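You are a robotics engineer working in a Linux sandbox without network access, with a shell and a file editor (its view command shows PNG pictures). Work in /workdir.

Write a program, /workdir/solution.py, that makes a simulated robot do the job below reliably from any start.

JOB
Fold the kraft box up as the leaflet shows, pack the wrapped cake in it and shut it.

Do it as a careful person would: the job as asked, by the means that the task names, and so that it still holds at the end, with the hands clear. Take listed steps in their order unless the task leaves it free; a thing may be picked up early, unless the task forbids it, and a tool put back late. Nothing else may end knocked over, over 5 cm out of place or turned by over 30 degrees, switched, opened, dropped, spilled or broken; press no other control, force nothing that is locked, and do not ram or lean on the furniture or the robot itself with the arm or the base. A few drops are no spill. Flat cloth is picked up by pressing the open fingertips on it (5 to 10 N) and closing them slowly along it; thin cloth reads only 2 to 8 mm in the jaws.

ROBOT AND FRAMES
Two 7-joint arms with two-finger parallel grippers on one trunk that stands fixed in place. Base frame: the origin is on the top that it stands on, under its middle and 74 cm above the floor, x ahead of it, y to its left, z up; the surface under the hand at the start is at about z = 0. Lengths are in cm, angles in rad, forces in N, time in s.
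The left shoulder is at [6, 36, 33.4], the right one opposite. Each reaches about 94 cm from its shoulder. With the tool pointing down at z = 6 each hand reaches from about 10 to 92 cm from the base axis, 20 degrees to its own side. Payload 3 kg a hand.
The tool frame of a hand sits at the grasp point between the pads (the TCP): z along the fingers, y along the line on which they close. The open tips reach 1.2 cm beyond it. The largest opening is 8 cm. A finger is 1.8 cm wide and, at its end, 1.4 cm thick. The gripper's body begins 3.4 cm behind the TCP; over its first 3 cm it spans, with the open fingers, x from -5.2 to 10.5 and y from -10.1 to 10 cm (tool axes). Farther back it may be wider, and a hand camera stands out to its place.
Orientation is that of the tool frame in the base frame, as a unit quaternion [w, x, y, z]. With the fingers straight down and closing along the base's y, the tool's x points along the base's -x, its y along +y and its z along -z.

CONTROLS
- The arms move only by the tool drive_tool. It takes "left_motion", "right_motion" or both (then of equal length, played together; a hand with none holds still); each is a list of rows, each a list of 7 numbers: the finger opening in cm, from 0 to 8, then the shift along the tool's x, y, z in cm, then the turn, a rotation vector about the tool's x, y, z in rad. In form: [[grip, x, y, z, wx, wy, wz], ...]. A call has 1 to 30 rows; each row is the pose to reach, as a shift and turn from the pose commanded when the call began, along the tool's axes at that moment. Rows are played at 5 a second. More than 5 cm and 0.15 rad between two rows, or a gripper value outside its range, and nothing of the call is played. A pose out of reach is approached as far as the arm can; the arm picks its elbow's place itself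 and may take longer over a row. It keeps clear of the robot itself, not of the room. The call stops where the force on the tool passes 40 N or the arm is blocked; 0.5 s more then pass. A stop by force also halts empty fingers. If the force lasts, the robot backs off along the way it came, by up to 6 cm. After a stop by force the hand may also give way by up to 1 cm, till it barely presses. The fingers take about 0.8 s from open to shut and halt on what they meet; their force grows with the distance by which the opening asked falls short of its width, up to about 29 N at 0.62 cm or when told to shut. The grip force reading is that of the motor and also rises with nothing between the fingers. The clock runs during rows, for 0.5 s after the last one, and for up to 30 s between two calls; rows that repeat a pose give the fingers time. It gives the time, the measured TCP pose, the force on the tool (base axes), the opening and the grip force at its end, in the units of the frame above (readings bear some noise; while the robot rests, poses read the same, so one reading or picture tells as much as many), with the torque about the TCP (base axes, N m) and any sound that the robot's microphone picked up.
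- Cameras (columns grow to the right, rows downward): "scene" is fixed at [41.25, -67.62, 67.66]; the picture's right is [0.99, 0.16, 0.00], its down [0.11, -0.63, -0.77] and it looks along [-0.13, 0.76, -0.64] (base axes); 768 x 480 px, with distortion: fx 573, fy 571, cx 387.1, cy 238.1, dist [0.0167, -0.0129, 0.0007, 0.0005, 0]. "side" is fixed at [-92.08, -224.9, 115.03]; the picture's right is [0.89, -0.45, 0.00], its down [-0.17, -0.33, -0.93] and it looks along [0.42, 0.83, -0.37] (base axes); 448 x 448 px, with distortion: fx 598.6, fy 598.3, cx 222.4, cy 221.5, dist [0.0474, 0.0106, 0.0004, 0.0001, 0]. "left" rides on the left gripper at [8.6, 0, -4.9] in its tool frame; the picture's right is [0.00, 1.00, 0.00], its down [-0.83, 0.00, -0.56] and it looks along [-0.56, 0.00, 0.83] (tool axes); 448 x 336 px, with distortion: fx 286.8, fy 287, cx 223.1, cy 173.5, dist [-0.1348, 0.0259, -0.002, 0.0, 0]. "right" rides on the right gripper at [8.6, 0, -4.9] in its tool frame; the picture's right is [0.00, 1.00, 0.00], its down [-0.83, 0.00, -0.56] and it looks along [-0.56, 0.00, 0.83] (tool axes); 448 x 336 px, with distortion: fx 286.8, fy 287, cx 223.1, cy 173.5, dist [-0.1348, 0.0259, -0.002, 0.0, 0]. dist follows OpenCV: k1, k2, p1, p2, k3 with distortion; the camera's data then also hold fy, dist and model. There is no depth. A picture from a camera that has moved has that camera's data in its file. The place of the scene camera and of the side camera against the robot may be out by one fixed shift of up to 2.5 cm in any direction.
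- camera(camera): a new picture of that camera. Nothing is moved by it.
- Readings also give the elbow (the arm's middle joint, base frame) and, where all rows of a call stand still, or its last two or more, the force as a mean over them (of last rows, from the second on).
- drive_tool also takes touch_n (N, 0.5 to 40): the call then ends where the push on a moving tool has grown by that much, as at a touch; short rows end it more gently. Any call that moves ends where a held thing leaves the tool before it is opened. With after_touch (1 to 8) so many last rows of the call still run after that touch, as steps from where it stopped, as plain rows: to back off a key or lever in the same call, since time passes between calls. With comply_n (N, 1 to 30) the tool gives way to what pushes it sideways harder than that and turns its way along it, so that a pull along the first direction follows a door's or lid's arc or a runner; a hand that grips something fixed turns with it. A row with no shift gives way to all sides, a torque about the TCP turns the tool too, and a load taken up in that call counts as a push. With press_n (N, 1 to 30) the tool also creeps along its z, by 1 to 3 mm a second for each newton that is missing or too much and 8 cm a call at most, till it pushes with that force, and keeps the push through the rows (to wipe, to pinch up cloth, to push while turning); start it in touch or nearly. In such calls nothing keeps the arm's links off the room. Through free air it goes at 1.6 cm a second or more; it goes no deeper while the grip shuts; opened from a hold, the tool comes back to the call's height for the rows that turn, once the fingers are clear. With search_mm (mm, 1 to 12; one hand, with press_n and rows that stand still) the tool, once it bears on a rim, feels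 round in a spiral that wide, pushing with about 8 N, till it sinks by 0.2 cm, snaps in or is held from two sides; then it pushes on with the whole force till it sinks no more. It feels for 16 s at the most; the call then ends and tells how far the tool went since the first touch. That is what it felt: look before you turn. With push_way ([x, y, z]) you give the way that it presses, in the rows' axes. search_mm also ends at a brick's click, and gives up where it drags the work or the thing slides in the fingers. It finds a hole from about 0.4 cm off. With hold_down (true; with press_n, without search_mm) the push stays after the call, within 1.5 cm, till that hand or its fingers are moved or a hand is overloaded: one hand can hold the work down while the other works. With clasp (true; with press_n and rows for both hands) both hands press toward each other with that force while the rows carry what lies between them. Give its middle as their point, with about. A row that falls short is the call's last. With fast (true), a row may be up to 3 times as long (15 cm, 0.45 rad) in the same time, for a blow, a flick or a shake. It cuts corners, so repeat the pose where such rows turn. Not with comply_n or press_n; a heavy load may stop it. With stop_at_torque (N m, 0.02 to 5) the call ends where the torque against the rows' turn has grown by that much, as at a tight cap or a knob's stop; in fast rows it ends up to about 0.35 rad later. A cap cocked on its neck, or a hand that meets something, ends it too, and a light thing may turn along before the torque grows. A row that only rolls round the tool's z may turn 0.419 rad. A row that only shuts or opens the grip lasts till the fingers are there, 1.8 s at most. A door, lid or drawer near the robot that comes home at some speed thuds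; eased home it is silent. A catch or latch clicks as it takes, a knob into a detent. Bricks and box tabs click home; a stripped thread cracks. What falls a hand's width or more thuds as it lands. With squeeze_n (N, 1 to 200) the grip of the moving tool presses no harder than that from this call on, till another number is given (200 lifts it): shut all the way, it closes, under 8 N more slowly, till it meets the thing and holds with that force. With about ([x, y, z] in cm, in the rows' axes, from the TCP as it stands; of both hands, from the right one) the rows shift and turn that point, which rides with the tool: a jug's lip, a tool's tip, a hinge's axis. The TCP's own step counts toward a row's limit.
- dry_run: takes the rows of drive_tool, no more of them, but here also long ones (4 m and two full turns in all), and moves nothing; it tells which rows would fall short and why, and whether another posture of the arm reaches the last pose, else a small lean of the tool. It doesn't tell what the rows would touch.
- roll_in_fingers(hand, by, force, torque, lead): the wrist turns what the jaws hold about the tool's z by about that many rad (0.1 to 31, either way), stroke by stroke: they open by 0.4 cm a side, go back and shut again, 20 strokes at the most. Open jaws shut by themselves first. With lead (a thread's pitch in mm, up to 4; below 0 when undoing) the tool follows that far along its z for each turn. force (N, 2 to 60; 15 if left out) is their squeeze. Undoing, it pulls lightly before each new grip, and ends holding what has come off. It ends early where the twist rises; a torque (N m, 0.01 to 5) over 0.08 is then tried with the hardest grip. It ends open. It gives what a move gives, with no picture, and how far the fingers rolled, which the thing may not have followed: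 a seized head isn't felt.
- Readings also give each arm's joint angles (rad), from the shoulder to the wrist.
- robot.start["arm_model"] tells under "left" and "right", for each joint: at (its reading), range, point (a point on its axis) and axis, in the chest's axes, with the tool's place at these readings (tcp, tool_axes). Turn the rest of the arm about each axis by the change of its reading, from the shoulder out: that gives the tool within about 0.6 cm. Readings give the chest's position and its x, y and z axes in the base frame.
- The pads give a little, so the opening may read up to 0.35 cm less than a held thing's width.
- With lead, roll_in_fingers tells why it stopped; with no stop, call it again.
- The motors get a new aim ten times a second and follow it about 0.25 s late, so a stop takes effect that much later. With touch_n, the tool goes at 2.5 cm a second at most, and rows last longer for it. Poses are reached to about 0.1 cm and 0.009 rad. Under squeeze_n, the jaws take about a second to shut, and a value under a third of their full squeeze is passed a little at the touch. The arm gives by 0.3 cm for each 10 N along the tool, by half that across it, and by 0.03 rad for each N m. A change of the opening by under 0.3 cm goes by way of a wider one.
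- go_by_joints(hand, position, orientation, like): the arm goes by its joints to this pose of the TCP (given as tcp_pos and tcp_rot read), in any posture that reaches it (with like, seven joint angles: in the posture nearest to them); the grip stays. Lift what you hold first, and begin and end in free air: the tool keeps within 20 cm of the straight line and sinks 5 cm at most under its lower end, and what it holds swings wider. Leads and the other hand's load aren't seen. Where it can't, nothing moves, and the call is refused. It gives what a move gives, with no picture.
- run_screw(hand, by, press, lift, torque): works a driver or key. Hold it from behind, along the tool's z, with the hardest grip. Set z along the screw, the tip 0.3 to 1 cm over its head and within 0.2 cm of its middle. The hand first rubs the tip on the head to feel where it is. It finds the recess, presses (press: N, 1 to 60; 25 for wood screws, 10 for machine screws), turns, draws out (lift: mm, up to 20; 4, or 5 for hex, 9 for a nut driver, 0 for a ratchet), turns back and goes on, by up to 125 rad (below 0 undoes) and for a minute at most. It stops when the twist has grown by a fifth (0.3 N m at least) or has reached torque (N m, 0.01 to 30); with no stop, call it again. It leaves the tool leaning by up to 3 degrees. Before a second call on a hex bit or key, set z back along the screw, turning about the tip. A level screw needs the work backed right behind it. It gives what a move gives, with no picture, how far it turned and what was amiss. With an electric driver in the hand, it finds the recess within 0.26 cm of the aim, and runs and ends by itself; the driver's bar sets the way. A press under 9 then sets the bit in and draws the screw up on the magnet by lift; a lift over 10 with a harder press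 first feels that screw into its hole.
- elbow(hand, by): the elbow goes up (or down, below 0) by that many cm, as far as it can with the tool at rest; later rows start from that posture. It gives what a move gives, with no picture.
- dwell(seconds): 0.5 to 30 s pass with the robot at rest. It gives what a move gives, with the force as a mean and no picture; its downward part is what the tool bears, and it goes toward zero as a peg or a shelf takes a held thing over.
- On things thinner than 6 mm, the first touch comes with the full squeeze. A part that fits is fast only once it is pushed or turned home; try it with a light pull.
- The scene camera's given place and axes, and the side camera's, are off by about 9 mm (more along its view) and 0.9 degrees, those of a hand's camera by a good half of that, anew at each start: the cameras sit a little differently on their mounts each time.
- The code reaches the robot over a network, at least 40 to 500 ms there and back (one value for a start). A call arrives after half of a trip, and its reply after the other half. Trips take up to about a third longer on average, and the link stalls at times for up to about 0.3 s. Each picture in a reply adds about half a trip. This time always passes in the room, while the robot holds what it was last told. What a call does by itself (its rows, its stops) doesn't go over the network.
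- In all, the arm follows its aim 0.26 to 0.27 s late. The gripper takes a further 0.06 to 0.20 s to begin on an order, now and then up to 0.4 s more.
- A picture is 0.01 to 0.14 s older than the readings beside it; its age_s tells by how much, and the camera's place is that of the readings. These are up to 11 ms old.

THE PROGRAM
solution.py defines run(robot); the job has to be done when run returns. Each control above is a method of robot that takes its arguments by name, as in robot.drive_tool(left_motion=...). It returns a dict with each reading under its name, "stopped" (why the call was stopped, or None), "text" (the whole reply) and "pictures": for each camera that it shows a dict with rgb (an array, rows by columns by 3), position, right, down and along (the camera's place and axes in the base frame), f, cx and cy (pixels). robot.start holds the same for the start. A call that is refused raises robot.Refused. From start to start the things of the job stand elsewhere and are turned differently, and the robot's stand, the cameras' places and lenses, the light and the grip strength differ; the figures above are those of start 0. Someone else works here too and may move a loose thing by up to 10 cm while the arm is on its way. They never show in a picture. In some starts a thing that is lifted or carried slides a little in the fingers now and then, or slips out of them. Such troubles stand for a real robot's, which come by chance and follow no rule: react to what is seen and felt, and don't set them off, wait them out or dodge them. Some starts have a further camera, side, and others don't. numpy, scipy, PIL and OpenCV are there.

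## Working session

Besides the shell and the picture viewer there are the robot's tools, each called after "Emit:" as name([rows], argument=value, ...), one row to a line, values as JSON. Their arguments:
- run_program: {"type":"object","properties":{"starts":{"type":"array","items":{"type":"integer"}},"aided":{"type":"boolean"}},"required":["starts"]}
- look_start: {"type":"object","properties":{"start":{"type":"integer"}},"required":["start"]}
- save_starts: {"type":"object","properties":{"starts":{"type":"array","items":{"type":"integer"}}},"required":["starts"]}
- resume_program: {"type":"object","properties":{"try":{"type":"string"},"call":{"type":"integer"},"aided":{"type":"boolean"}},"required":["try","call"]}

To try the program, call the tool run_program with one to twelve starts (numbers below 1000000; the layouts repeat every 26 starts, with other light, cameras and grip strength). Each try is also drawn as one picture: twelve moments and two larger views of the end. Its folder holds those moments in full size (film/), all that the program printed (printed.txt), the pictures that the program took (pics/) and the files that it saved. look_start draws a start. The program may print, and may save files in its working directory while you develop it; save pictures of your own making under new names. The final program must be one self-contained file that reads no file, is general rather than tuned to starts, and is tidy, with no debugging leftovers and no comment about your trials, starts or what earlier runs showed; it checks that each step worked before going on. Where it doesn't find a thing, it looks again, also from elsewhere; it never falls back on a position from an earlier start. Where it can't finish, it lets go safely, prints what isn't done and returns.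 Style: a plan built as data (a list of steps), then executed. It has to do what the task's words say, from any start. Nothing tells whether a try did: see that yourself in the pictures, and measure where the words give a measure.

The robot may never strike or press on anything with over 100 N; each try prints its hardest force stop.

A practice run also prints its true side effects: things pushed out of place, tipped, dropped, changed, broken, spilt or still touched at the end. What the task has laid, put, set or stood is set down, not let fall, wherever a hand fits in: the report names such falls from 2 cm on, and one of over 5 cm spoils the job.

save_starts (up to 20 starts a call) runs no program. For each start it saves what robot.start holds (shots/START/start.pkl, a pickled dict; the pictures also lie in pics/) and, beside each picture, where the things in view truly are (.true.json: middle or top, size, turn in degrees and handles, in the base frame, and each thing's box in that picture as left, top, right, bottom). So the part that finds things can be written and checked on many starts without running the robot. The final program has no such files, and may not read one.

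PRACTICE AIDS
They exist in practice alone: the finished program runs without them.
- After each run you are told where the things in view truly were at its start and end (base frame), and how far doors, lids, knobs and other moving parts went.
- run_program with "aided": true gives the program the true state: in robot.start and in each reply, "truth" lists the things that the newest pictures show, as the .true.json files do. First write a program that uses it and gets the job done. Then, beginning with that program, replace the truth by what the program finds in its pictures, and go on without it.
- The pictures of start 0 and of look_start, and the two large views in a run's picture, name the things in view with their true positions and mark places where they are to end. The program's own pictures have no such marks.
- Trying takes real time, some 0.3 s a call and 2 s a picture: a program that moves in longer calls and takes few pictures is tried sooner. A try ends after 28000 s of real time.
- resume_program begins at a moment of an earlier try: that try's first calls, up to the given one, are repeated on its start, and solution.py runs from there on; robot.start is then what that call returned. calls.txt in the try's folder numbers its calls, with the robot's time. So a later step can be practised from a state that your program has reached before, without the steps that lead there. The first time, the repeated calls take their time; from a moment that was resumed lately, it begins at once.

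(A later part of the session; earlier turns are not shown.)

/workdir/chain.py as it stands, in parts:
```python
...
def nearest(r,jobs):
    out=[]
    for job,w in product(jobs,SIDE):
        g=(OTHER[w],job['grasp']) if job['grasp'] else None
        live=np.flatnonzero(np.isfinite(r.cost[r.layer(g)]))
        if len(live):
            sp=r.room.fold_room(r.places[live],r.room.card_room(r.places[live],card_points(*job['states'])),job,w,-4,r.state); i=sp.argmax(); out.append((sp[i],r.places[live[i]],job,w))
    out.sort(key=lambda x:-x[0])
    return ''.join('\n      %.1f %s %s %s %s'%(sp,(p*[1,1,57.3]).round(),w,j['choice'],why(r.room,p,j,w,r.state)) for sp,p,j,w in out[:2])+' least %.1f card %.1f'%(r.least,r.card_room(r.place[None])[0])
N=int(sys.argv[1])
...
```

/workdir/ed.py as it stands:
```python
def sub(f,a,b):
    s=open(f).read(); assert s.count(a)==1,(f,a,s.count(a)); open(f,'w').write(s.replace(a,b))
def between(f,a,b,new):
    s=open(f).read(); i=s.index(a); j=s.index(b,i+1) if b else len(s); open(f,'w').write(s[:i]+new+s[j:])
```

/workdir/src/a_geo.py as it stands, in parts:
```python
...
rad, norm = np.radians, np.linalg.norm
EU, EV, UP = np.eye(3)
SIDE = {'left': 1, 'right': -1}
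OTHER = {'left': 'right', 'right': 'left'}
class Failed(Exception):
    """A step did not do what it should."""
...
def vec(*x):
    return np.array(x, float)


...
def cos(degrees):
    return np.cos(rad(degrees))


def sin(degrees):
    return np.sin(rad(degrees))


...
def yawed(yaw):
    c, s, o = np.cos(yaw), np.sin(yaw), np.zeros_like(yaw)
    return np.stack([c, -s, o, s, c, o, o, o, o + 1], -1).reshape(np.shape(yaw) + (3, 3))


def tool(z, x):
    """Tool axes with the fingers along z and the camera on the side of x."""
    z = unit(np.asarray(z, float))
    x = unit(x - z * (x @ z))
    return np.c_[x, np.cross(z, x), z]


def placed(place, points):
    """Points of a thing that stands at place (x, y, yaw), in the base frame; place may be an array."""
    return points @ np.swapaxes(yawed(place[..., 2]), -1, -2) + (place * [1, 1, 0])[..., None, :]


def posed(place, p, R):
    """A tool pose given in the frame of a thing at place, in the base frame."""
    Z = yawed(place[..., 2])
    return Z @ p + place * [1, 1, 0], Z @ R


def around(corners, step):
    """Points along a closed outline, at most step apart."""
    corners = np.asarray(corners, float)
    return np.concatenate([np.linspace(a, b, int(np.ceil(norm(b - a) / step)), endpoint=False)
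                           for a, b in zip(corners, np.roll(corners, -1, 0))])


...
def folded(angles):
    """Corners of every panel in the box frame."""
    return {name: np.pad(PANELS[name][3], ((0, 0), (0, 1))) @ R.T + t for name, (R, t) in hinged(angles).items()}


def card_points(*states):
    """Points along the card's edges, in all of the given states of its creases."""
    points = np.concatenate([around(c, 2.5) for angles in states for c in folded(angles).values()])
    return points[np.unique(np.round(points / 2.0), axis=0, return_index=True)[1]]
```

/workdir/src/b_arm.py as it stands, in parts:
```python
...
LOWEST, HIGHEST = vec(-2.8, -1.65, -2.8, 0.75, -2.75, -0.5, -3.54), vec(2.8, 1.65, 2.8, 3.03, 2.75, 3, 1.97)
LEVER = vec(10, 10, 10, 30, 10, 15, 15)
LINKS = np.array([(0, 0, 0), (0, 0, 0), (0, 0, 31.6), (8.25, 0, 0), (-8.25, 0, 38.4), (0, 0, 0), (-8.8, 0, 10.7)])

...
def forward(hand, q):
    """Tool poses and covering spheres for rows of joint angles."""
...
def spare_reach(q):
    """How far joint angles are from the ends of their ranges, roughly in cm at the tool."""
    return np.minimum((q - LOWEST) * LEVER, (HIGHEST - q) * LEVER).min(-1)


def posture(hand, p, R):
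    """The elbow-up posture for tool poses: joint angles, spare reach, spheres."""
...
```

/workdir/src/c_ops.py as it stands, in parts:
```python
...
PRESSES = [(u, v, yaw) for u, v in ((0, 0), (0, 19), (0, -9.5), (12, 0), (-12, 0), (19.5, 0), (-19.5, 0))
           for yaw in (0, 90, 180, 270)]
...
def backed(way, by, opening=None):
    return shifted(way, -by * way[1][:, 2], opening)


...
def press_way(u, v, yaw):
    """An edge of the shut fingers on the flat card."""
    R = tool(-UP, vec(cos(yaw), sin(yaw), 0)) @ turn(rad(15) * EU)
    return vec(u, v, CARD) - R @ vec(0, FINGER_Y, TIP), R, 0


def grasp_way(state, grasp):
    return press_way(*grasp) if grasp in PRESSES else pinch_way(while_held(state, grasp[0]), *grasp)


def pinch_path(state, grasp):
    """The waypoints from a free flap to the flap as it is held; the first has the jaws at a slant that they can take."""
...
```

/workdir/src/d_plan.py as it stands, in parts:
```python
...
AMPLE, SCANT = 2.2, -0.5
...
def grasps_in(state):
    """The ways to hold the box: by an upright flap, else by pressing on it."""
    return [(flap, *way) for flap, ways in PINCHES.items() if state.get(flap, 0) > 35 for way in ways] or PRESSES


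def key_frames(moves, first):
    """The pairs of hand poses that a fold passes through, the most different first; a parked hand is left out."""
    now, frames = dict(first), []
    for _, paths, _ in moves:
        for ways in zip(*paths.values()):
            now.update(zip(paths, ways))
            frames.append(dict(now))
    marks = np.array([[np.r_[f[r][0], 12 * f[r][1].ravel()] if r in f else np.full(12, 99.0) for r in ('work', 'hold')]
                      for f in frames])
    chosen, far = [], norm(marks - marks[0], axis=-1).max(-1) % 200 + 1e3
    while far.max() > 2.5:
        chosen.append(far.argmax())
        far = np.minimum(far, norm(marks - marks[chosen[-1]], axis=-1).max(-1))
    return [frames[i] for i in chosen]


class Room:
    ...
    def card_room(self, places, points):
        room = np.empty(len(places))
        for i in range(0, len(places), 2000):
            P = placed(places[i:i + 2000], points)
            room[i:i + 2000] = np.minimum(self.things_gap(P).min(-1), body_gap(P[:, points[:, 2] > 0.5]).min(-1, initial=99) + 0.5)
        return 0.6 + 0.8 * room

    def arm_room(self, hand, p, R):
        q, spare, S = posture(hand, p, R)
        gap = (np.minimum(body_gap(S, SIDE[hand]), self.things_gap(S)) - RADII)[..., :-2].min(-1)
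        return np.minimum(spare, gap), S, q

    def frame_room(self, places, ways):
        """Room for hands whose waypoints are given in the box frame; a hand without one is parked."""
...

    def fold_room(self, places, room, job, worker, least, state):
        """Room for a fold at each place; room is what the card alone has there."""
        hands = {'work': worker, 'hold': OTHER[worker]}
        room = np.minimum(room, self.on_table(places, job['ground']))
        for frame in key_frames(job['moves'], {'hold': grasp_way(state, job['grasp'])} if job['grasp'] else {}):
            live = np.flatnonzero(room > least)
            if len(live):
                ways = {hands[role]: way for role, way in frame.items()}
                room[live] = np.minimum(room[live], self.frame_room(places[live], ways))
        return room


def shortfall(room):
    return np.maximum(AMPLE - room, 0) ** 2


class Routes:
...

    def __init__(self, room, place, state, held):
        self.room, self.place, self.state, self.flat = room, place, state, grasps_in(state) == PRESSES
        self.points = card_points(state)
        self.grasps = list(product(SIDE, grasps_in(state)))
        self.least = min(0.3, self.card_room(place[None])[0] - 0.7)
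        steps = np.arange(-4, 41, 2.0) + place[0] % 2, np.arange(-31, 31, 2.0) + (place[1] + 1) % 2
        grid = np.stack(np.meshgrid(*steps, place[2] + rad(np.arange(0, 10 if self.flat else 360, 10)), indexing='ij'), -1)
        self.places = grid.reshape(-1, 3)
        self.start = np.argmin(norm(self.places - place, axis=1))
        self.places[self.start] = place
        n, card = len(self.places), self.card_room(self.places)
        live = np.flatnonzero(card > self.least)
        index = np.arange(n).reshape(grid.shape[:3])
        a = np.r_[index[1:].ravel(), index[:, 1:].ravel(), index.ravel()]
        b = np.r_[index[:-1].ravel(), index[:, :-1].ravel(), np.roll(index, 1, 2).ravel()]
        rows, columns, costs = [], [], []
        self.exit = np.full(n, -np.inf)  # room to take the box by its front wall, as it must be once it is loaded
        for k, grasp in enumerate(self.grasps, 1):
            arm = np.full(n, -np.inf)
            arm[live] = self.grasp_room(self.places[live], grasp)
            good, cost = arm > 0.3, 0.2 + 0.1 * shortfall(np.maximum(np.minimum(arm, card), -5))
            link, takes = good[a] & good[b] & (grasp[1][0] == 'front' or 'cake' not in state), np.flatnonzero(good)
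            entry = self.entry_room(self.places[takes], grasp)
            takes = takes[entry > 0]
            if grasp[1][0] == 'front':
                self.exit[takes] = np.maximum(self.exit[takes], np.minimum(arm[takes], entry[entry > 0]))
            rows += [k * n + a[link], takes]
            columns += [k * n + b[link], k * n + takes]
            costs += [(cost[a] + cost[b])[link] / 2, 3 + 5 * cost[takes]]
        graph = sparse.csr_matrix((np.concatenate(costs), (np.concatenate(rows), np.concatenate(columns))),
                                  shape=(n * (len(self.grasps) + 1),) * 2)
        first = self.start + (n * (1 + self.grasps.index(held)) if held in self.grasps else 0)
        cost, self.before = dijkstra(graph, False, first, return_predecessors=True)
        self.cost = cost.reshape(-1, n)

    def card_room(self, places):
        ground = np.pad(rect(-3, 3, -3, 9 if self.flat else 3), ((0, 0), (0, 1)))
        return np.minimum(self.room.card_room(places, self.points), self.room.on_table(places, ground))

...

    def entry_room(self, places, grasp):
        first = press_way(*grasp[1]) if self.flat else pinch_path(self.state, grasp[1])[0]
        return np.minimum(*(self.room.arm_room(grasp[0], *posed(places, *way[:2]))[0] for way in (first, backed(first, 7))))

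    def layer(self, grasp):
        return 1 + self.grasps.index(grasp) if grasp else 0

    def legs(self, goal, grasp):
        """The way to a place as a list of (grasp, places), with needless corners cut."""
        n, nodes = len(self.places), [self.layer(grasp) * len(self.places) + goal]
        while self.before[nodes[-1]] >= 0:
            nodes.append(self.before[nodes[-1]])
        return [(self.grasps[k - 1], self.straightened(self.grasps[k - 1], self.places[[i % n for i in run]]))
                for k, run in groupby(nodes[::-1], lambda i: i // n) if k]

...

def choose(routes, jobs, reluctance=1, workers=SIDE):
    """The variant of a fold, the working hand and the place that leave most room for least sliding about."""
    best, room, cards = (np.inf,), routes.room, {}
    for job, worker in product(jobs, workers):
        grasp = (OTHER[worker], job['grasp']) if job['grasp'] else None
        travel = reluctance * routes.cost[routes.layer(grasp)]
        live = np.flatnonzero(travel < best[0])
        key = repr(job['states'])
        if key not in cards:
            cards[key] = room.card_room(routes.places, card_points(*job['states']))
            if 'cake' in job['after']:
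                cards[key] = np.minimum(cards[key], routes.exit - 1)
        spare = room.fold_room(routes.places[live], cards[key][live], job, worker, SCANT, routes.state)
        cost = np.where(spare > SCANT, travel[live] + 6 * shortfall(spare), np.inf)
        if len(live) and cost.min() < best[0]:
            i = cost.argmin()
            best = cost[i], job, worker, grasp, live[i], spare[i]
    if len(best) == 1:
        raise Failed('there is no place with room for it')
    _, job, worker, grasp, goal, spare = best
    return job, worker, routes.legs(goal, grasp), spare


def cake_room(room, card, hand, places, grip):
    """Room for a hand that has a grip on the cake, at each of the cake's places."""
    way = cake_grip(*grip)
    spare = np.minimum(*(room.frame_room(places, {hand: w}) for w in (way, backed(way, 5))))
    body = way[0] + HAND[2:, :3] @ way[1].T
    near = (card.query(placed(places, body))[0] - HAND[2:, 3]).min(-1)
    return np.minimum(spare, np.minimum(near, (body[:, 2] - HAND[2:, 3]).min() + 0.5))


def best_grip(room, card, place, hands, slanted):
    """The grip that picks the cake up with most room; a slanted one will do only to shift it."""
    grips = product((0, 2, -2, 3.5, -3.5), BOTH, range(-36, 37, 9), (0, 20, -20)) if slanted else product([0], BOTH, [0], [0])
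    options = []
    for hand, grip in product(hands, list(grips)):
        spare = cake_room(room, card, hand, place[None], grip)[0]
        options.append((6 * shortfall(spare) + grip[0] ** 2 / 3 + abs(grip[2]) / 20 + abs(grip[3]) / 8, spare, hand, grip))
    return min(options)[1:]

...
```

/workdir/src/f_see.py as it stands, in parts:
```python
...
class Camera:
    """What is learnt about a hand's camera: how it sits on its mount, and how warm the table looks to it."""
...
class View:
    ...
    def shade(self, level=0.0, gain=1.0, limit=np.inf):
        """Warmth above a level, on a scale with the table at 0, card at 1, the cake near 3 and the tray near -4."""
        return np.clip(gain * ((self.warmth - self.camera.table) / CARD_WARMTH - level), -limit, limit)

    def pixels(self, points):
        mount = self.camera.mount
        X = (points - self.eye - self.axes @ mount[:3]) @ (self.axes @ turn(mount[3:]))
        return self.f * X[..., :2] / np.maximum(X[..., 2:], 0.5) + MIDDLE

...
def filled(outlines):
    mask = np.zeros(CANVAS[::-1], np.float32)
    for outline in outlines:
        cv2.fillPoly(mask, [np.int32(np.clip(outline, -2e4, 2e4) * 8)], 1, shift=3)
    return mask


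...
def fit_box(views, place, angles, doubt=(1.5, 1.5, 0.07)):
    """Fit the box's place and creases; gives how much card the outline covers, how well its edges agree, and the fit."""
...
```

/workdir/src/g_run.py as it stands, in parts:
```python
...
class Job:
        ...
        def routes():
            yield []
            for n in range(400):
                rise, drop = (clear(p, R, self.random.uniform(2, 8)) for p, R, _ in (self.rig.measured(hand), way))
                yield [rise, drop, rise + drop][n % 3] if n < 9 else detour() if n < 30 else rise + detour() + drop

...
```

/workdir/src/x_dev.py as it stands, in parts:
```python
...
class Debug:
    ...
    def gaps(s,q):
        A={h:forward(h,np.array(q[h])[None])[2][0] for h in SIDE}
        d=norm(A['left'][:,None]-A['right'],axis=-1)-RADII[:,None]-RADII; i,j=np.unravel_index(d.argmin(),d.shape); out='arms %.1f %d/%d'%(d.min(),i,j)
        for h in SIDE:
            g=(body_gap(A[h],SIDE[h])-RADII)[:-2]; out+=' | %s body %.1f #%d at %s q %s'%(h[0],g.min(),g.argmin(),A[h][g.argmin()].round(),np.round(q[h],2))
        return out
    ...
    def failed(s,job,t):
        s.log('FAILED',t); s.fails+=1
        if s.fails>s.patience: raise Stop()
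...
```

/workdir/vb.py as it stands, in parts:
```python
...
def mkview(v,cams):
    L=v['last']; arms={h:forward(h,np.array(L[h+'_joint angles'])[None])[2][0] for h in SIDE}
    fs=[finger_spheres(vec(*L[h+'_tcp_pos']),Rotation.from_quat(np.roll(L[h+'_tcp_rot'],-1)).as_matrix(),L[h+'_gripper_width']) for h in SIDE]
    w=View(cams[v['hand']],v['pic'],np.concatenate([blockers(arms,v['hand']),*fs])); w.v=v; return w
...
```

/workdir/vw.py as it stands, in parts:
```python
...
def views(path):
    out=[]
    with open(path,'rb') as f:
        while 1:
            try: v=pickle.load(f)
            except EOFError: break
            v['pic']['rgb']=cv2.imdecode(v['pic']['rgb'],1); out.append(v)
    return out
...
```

```bash
cd /workdir; cat f1.txt f2.txt | grep -E '^==|NONE|spare (-|0\.[0-4])|takes|^  ' | cut -c1-200 | paste -sd' ' | sed 's/== /\n== /g; s/  */ /g' | cut -c1-620; grep -h -A1 ' settle ' runs/062_start{27,31,40,45,50}/log.txt | grep -A1 'settle.* 1.3\]' | sed 's/  */ /g' | cut -c1-70 | grep -v '^--' | paste - -
```

```text
== 2 [ 11.3 -17.8] 115.0 lift_flap right [ 21. -12. 115.] spare 0.4 ('front', -1, 1, (-30, 40, -1, 3.5)) [('l0', 9)] {'hold swing': 0.4, 'arms': 0.5, 'card/things': 0.9, 'hold body22': 1.0, 'table': 1.5} lift_flap right [ 23. -12. -165.] spare 0.4 ('tuck', -1, 1, (0, 25, 1, 0)) [('rf', 16)] {'table': 0.4, 'work q4': 0.7} takes 11 cpu 54 
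== 7 [ 10.7 -17.4] 100.0 lift_flap left [ 9. -19. 100.] spare -0.1 ('front', 0.5, 1, (-30, 40, -1, 0)) [('l0', 3)] {'hold body3': -0.1, 'hold q4': -0.0, 'hold body2': 0.7, 'card/things': 0.8} lift_flap NONE 1 -4.1 [ 9. -19. 100.] right ('tuck', -1, 1, (55, 25, -1, 0)) {'work things': -8.8} -4.1 [ 9. -19. 100.] right ('tuck', -1, -1, (55, 25, -1, 0)) {'work things': -4.9, 'hold body15': -4.1, 'hold q7': -4.0} least 0.1 card 0.8 raise_walls NONE 1 least 0.3 card 3.8 
== 0 [13.4 13. ] -93.0 takes 10 cpu 73 
== 1 [ 18.3 -20.4] -99.0
 73 settle r [-4. 33.2 1.3] F [-0. -0. 1.] g=0.00 | box [0. 0. 0.] t0 	 74 go r [-4. 32.7 1.2] F [ 2. 11. 2.] g=0.00 | box [-0.1 0.1 -0.2] t0
137 settle l [ 4. 33.1 1.3] F [-1. 1. -0.] g=0.00 | F=58 box [ 0. -0.1	138 go l [ 4. 32.8 1.5] F [-2. 16. 1.] g=0.00 | F=58 T=1 box [ 0. -0.1
 78 settle l [-0. 33.2 1.3] F [-0. -1. 0.] g=0.00 | box [0. 0. 0.] t0 	 79 go l [ 0.2 32.8 1.5] F [ 2. 13. -0.] g=0.00 | box [0. 0. 0.] t0 t=
 68 settle r [ 3.9 33.2 1.3] F [-0. 0. -0.] g=0.00 | box [0. 0. 0.] t0	 69 go r [ 4. 32.7 1.3] F [-1. 11. -0.] g=0.00 | box [0. 0.1 0.2] t0 t
```

```bash
cd /workdir; pkill -f chain.py; python3 - <<'E'
from ed import *
f='src/d_plan.py'
sub(f,"""    def fold_room(self,""","""    def entry_room(self, places, state, hand, grasp):
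        \"\"\"Room for a hand on its way into a grasp.\"\"\"
        first = press_way(*grasp) if grasp in PRESSES else pinch_path(state, grasp)[0]
        return np.minimum(*(self.arm_room(hand, *posed(places, *way[:2]))[0] for way in (first, backed(first, 7))))

    def exit_room(self, places, state):
        \"\"\"Room for the best of the grasps by which the box could be moved on.\"\"\"
        return np.max([np.minimum(self.frame_room(places, {hand: grasp_way(state, grasp)}),
                                  self.entry_room(places, state, hand, grasp))
                       for hand, grasp in product(SIDE, grasps_in(state)) if can_slide(state, grasp)], 0)

    def fold_room(self,""")
sub(f,"""def key_frames(""","""def can_slide(state, grasp):
    \"\"\"The loaded box is too heavy to be led by its lid.\"\"\"
    return grasp[0] == 'front' or 'cake' not in state


def key_frames(""")
sub(f,"""        self.exit = np.full(n, -np.inf)  # room to take the box by its front wall, as it must be once it is loaded
""","")
between(f,"            link, takes = good[a]","            rows += [","""            link, takes = good[a] & good[b] & can_slide(state, grasp[1]), np.flatnonzero(good)
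            takes = takes[room.entry_room(self.places[takes], state, *grasp) > 0]
""")
sub(f,"3 + 5 * cost[takes]]","3 + 5 * cost[takes] + 15 * shunned.count(grasp)]")
sub(f,"def __init__(self, room, place, state, held):\n        self.room, self.place, self.state, self.flat = room, place, state, grasps_in(state) == PRESSES",
"def __init__(self, room, place, state, held, shunned=()):\n        \"\"\"held: the present grasp; shunned: grasps and folds that have failed.\"\"\"\n        self.room, self.state, self.shunned, self.flat = room, state, shunned, grasps_in(state) == PRESSES")
between(f,"    def entry_room(self, places, grasp):","    def layer(","")
between(f,"def choose(","def cake_room(",'''def choose(routes, jobs, reluctance=1, workers=SIDE):
    """The variant of a fold, the working hand and the place that leave most room for least sliding about."""
    best, room, cards = (np.inf,), routes.room, {}
    reached = np.flatnonzero(np.isfinite(routes.cost).any(0))
    places = routes.places[reached]
    for job, worker in product(jobs, workers):
        key = repr(job['states'])
        if key not in cards:
            cards[key] = room.card_room(places, card_points(*job['states']))
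            if 'cake' in job['after'] or routes.flat:
                cards[key] = np.minimum(cards[key], room.exit_room(places, {**routes.state, **job['after']}) - 1)
        grasp = (OTHER[worker], job['grasp']) if job['grasp'] else None
        effort = reluctance * routes.cost[routes.layer(grasp), reached] + 15 * routes.shunned.count((worker, job['choice']))
        live = np.flatnonzero(effort + 6 * shortfall(cards[key]) < best[0])
        if len(live):
            spare = room.fold_room(places[live], cards[key][live], job, worker, routes.state)
            cost = np.where(spare > SCANT, effort[live] + 6 * shortfall(spare), np.inf)
            if cost.min() < best[0]:
                best = cost.min(), job, worker, grasp, reached[live[cost.argmin()]], spare[cost.argmin()]
    if len(best) == 1:
        raise Failed('there is no place with room for it')
    _, job, worker, grasp, goal, spare = best
    return job, worker, routes.legs(goal, grasp), spare


def detours(hand, ends, count, random):
    """Postures to pass through between two others: drawn back or up from either, and high over the way between."""
    share = np.r_[np.arange(count) % 2, random.random(count)][:, None]
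    p, R, _ = forward(hand, ends[0] + share * (ends[1] - ends[0]))
    up = random.random((count, 1))
    p[:count] += random.uniform(2, 15, (count, 1)) * (up * UP - (1 - up) * R[:count, :, 2]) + random.normal(0, 1.5, (count, 3))
    p[count:] += random.normal(0, 10, (count, 3)) + 10 * UP
    R[count::2] = yawed(random.uniform(-np.pi, np.pi, len(R[count::2]))) @ tool(-UP, EU)
    q = np.r_[posture(hand, p, R)[0], ends[np.arange(count) % 2] + random.normal(0, 0.25, (count, 7))]
    return q[spare_reach(q) > 0]


def clear_way(hand, ends, gaps, random, direct=True):
    """Postures from one end to the other, joined by straight runs in joint space that keep clear of everything.

    gaps(q) gives the arm's distance to each kind of obstacle; close to an end it may be as small as it is there."""
    def free(q):
        far = norm((q[:, None] - ends) * ARM_LEVER, axis=-1, keepdims=True)
        return (gaps(q) > np.minimum(want, (had - 0.2 + slope * far).min(1))).all(-1)

    had = gaps(ends)
    for want, slope, count in ((2.5, 0.15, 20), (2, 0.1, 50), (1.2, 0.05, 80), (0.6, 0.02, 120)):
        stops = detours(hand, ends, count, random)
        nodes, checked = np.r_[ends, stops[free(stops)]], set()
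        lengths = norm((nodes[:, None] - nodes) * ARM_LEVER, axis=-1) + 20
        lengths[0, 1] = lengths[1, 0] = lengths[0, 1] * direct
        for _ in range(5 * count):
            before, path = dijkstra(lengths, indices=1, return_predecessors=True)[1], [0]
            while before[path[-1]] >= 0:
                path.append(before[path[-1]])
            if len(path) == 1:
                break
            for i, j in zip(path, path[1:]):
                if (i, j) not in checked and not free(np.linspace(nodes[i], nodes[j], int(lengths[i, j] / 2))).all():
                    lengths[i, j] = lengths[j, i] = 0
                    break
                checked.add((i, j))
            else:
                return nodes[path]
    raise Failed('there is no clear way for an arm')


''')
sub(f,"def fold_room(self, places, room, job, worker, least, state):","def fold_room(self, places, room, job, worker, state, least=SCANT):")
sub('src/b_arm.py',"LEVER = vec(10, 10, 10, 30, 10, 15, 15)\n","LEVER, ARM_LEVER = vec(10, 10, 10, 30, 10, 15, 15), vec(55, 55, 35, 45, 25, 25, 11)\n")
sub('chain.py',"job,w,-4,r.state)","job,w,r.state,-4)")
sub('chain.py',"r.card_room(r.place[None])[0]","r.card_room(r.places[r.start][None])[0]")
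E
export OMP_NUM_THREADS=1; (nohup python3 chain.py 7 2 7 11 17 23 24 12 15 22 25 5 10 14 > f1.txt 2>&1 &); (nohup python3 chain.py 7 0 1 3 4 6 8 9 13 16 18 19 20 21 > f2.txt 2>&1 &)
cat > v7.py <<'E'
from vb import *
rng=np.random.default_rng(0); out=[]
def bare(w,place,angles):
    polys=[placed(place,c) for c in folded(angles).values()]
    m=cv2.erode(filled([w.pixels(around(c,1)) for c in polys]),np.ones((7,7)))>0; s=w.shade(0.62,5,1)
    return (s[m]<-0.5).sum()/np.isfinite(s).sum()
for r in ('27','31','40','45','50'):
    for v in views('runs/062_start%s/views.pkl'%r):
        if v['tag']!='glance' or v['held'] and v['step']!=4 or v['step']==3: continue
        cams={h:Camera() for h in SIDE}
        for h in SIDE: cams[h].__dict__.update(v['cams'][h])
        w=mkview(v,cams); res=[]
        for d in (0,1,2,4,8):
            a=rng.uniform(0,6.3); p=v['place']+vec(d*np.cos(a),d*np.sin(a),rng.normal(0,0.03*d))
            f=fit_box([w],p,v['angles'],(0.5,0.5,0.02)); res.append('%.2f/%.3f/%.1f'%(f['agreement'],bare(w,f['place'],f['angles']),norm((f['place']-v['place'])[:2])))
        print(r,v['n'],v['step'],*res,flush=True)
E
python3 v7.py
```

```text
27 49 0 0.90/0.000/0.1 0.89/0.000/0.1 0.31/0.018/1.5 0.24/0.022/3.7 0.16/0.061/8.0
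27 63 0 0.88/0.000/0.1 0.87/0.000/0.1 0.09/0.013/1.9 0.05/0.016/4.0 0.00/0.111/8.0
27 69 0 0.88/0.002/0.1 0.89/0.002/0.3 0.54/0.001/1.5 0.02/0.144/3.9 0.00/0.033/8.0
27 89 0 0.86/0.001/0.1 0.85/0.001/0.1 0.14/0.004/1.8 0.02/0.005/4.0 0.04/0.311/7.9
27 106 0 0.83/0.004/0.1 0.78/0.004/0.7 0.56/0.005/1.3 0.13/0.016/3.9 0.09/0.004/8.0
27 112 0 0.86/0.002/0.1 0.87/0.002/0.1 0.14/0.079/1.9 0.00/0.134/4.0 0.01/0.350/8.0
27 134 1 0.91/0.000/0.1 0.89/0.000/0.2 0.77/0.000/0.6 0.01/0.022/4.0 0.05/0.001/8.1
27 232 2 0.80/0.000/0.1 0.67/0.001/0.5 0.57/0.000/1.5 0.09/0.012/4.0 0.02/0.217/8.0
27 416 4 0.17/0.000/0.0 0.25/0.000/2.1 0.02/0.000/2.0 0.15/0.006/3.4 0.01/0.016/8.0
27 428 5 0.91/0.040/0.1 0.90/0.040/0.1 0.72/0.040/1.1 0.31/0.038/4.0 0.12/0.436/8.1
27 443 5 0.87/0.007/0.1 0.84/0.007/0.5 0.53/0.008/1.3 0.24/0.008/3.9 0.12/0.120/7.9
27 468 5 0.87/0.038/0.2 0.85/0.038/0.4 0.48/0.048/2.0 0.13/0.035/3.9 0.00/0.040/8.0
27 484 5 0.91/0.008/0.1 0.89/0.008/0.4 0.52/0.009/1.7 0.31/0.011/3.6 0.22/0.065/8.0
27 508 6 0.93/0.011/0.1 0.92/0.011/0.2 0.46/0.067/1.9 0.40/0.011/4.1 0.01/0.080/7.9
27 525 6 0.91/0.003/0.1 0.91/0.003/1.2 0.82/0.003/1.3 0.34/0.023/4.0 0.00/0.006/8.0
31 53 0 0.54/0.008/0.1 0.44/0.009/0.3 0.09/0.016/1.9 0.04/0.024/4.0 0.00/0.041/8.0
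31 65 0 0.15/0.003/0.0 0.00/0.005/1.0 0.02/0.004/2.1 0.00/0.005/4.0 0.00/0.004/8.0
31 71 0 0.85/0.006/0.1 0.83/0.006/0.1 0.31/0.046/1.4 0.24/0.025/4.2 0.05/0.398/7.8
31 91 0 0.92/0.000/0.1 0.81/0.000/0.5 0.82/0.002/1.9 0.01/0.006/4.0 0.00/0.012/8.0
31 107 0 0.93/0.001/0.1 0.93/0.001/0.6 0.85/0.001/1.6 0.30/0.132/3.6 0.02/0.391/8.0
31 125 0 0.85/0.000/0.2 0.83/0.005/0.7 0.61/0.013/2.0 0.43/0.019/3.4 0.05/0.008/8.0
31 131 0 0.81/0.005/0.3 0.75/0.005/0.4 0.51/0.016/1.5 0.01/0.061/4.0 0.06/0.119/8.0
31 151 1 0.79/0.001/0.2 0.78/0.001/0.4 0.46/0.007/1.5 0.01/0.002/4.1 0.03/0.014/8.0
31 243 2 0.50/0.010/0.4 0.25/0.011/0.8 0.85/0.010/1.9 0.49/0.027/3.9 0.04/0.006/8.0
40 49 0 0.89/0.007/0.0 0.11/0.045/0.9 0.29/0.022/2.1 0.02/0.033/4.0 0.04/0.147/8.1
40 66 0 0.85/0.000/0.1 0.84/0.000/0.1 0.31/0.013/2.0 0.33/0.001/3.7 0.08/0.003/7.9
40 72 0 0.91/0.000/0.2 0.91/0.000/0.2 0.49/0.002/1.5 0.04/0.007/3.9 0.00/0.055/8.0
40 92 0 0.95/0.000/0.1 0.90/0.000/0.4 0.23/0.005/1.8 0.31/0.023/4.0 0.06/0.163/8.0
40 111 0 0.81/0.005/0.1 0.79/0.005/0.8 0.58/0.005/1.9 0.07/0.005/4.0 0.00/0.047/8.0
40 117 0 0.88/0.014/0.1 0.89/0.014/0.1 0.42/0.014/2.0 0.06/0.018/3.9 0.01/0.457/7.9
40 138 1 0.90/0.001/0.1 0.88/0.001/0.2 0.32/0.001/1.5 0.09/0.001/3.9 0.01/0.110/8.1
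40 221 2 0.88/0.000/0.1 0.82/0.000/0.7 0.25/0.001/2.1 0.11/0.006/4.0 0.07/0.298/8.0
45 47 0 0.56/0.005/0.1 0.53/0.005/0.4 0.25/0.007/2.1 0.19/0.011/4.0 0.01/0.006/8.0
45 59 0 0.74/0.002/0.2 0.74/0.002/0.2 0.47/0.012/1.8 0.09/0.018/3.9 0.06/0.019/8.0
45 65 0 0.78/0.003/0.3 0.77/0.003/0.4 0.14/0.001/1.7 0.16/0.016/3.9 0.00/0.001/8.0
45 85 0 0.90/0.002/0.1 0.77/0.004/1.2 0.54/0.002/1.6 0.18/0.026/4.0 0.07/0.013/7.9
45 103 0 0.89/0.000/0.2 0.83/0.000/0.2 0.34/0.022/1.8 0.42/0.003/3.7 0.02/0.105/8.0
45 108 0 0.92/0.001/0.3 0.89/0.001/0.4 0.18/0.031/1.9 0.09/0.062/4.0 0.00/0.039/8.0
45 128 1 0.85/0.001/0.3 0.89/0.001/0.2 0.36/0.053/1.6 0.01/0.010/4.0 0.00/0.248/8.0
45 221 2 0.92/0.000/0.2 0.87/0.000/0.8 0.53/0.024/1.8 0.52/0.035/3.9 0.07/0.005/8.0
50 57 0 0.89/0.000/0.0 0.81/0.000/0.1 0.13/0.007/1.9 0.00/0.030/4.0 0.00/0.030/8.0
50 63 0 0.85/0.000/0.0 0.60/0.000/0.7 0.00/0.051/2.0 0.02/0.139/3.9 0.03/0.002/8.0
50 83 0 0.94/0.001/0.0 0.84/0.001/0.3 0.52/0.002/1.6 0.41/0.024/4.0 0.01/0.011/8.1
```

```bash
cd /workdir && ls && wc -l src/*
```

```text
chain.py
chain_all.txt
ck_174.pkl
diag.py
e1.py
e2.py
e3.py
e4.py
e5.py
e6.py
ed.py
f1.txt
f2.txt
feas.py
feas1.py
feas2.py
geo.py
kin.py
last.sh
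lay.pkl
lay.py
lg.sh
lib0.py
lib1.py
log.txt
mk.py
mk2.py
motions.pkl
pics
pl.py
q1.py
q10.py
q11.py
q12.py
q2.py
q3.py
q4.py
q5.py
q6.py
q7.py
q8.py
q9.py
runs
shots
show.sh
sm.py
solution.py
src
src_old10
src_old11
src_old8
src_old9
start0
summ.py
t1.py
t2.py
t3.py
t_a.py
t_b.py
t_c.py
t_d.py
t_e.py
t_s.py
v1.py
v2.py
v3.py
v4.py
v5.py
v6.py
v7.py
vb.py
vis.py
vw.py
  151 src/a_geo.py
  111 src/b_arm.py
  332 src/c_ops.py
  283 src/d_plan.py
   94 src/e_rig.py
  272 src/f_see.py
  455 src/g_run.py
   76 src/x_dev.py
 1774 total
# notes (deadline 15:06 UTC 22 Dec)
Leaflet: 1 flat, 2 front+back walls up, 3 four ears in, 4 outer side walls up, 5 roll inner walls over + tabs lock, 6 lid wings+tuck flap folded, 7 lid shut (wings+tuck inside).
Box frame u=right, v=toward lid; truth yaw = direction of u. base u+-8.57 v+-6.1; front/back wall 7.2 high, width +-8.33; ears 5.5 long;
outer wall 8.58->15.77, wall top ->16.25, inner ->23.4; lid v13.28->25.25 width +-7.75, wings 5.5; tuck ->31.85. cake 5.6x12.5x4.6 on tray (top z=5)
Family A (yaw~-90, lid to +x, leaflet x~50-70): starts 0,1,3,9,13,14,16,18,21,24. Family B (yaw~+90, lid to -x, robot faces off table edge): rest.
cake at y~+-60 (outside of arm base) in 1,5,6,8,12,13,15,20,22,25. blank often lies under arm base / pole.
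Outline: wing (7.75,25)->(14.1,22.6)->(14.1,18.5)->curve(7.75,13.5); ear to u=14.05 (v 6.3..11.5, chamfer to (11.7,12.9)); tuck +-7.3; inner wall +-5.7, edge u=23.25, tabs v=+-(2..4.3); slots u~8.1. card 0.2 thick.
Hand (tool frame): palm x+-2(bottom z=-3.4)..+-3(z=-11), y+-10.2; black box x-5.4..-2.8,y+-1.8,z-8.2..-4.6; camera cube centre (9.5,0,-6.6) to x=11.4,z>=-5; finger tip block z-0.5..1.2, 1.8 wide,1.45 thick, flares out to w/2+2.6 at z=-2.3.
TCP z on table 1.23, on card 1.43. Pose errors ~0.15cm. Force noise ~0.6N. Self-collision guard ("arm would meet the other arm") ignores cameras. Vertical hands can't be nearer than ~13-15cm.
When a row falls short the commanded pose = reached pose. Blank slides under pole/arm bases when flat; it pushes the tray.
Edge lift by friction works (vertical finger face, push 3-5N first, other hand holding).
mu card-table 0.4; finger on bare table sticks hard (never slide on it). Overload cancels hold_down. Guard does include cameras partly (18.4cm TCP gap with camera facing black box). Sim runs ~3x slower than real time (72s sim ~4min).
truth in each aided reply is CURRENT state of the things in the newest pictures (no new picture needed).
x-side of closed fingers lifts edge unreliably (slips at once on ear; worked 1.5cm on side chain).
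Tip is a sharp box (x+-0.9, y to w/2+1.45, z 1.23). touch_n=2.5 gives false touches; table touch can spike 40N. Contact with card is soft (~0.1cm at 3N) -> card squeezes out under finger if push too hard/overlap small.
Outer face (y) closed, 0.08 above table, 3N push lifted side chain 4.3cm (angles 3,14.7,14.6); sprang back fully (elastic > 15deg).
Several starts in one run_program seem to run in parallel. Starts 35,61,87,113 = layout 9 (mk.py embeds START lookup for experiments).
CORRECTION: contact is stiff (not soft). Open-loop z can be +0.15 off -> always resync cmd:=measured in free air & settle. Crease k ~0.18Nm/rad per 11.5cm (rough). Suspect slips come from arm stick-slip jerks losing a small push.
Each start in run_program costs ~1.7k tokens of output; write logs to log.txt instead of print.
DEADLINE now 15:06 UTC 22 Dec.
WORKS: edge lift, closed fingers x-face vertical, TCP z 1.27-1.31 (settled on measured), over-push 0.35cm (~7N), arc about hinge -> wing carried to 68deg on its end face.
Crease: 68.5->32.2 rest; 89.2->43.3; 29.7->10; i.e. rest ~0.536*(peak-8.4); no recovery with time. Chain (side flap) lift works w/ outer face over-push .25, lost at ~53deg total when radius too large. Wing pinch across width fails.
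```

```bash
cd /workdir && cat f1.txt f2.txt | grep -E '^==|NONE|spare (-|0\.[0-4])|takes|^  ' | cut -c1-200 | paste -sd' ' | sed 's/== /\n== /g; s/  */ /g'; ps aux | grep python | head
```

```text
== 2 [ 11.3 -17.8] 115.0 lift_flap right [ 21. -12. 115.] spare 0.4 ('front', -1, 1, (-30, 40, -1, 3.5)) [('l0', 9)] {'hold swing': 0.4, 'arms': 0.5, 'card/things': 0.9, 'hold body22': 1.0, 'table': 1.5} lift_flap right [ 23. -12. -165.] spare 0.4 ('tuck', -1, 1, (0, 25, 1, 0)) [('rf', 16)] {'table': 0.4, 'work q4': 0.7} takes 11 cpu 44 
== 7 [ 10.7 -17.4] 100.0 lift_flap right [ 21. -15. 100.] spare -0.2 ('front', -0.5, 1, (-55, 25, 1, 3.5)) [('l0', 8)] {'arms': -0.2, 'hold body22': 0.3, 'card/things': 0.6} 
== 0 [13.4 13. ] -93.0
agent     8981  0.0  0.0   4320  2672 ?        S    00:49   0:00 grep python
```

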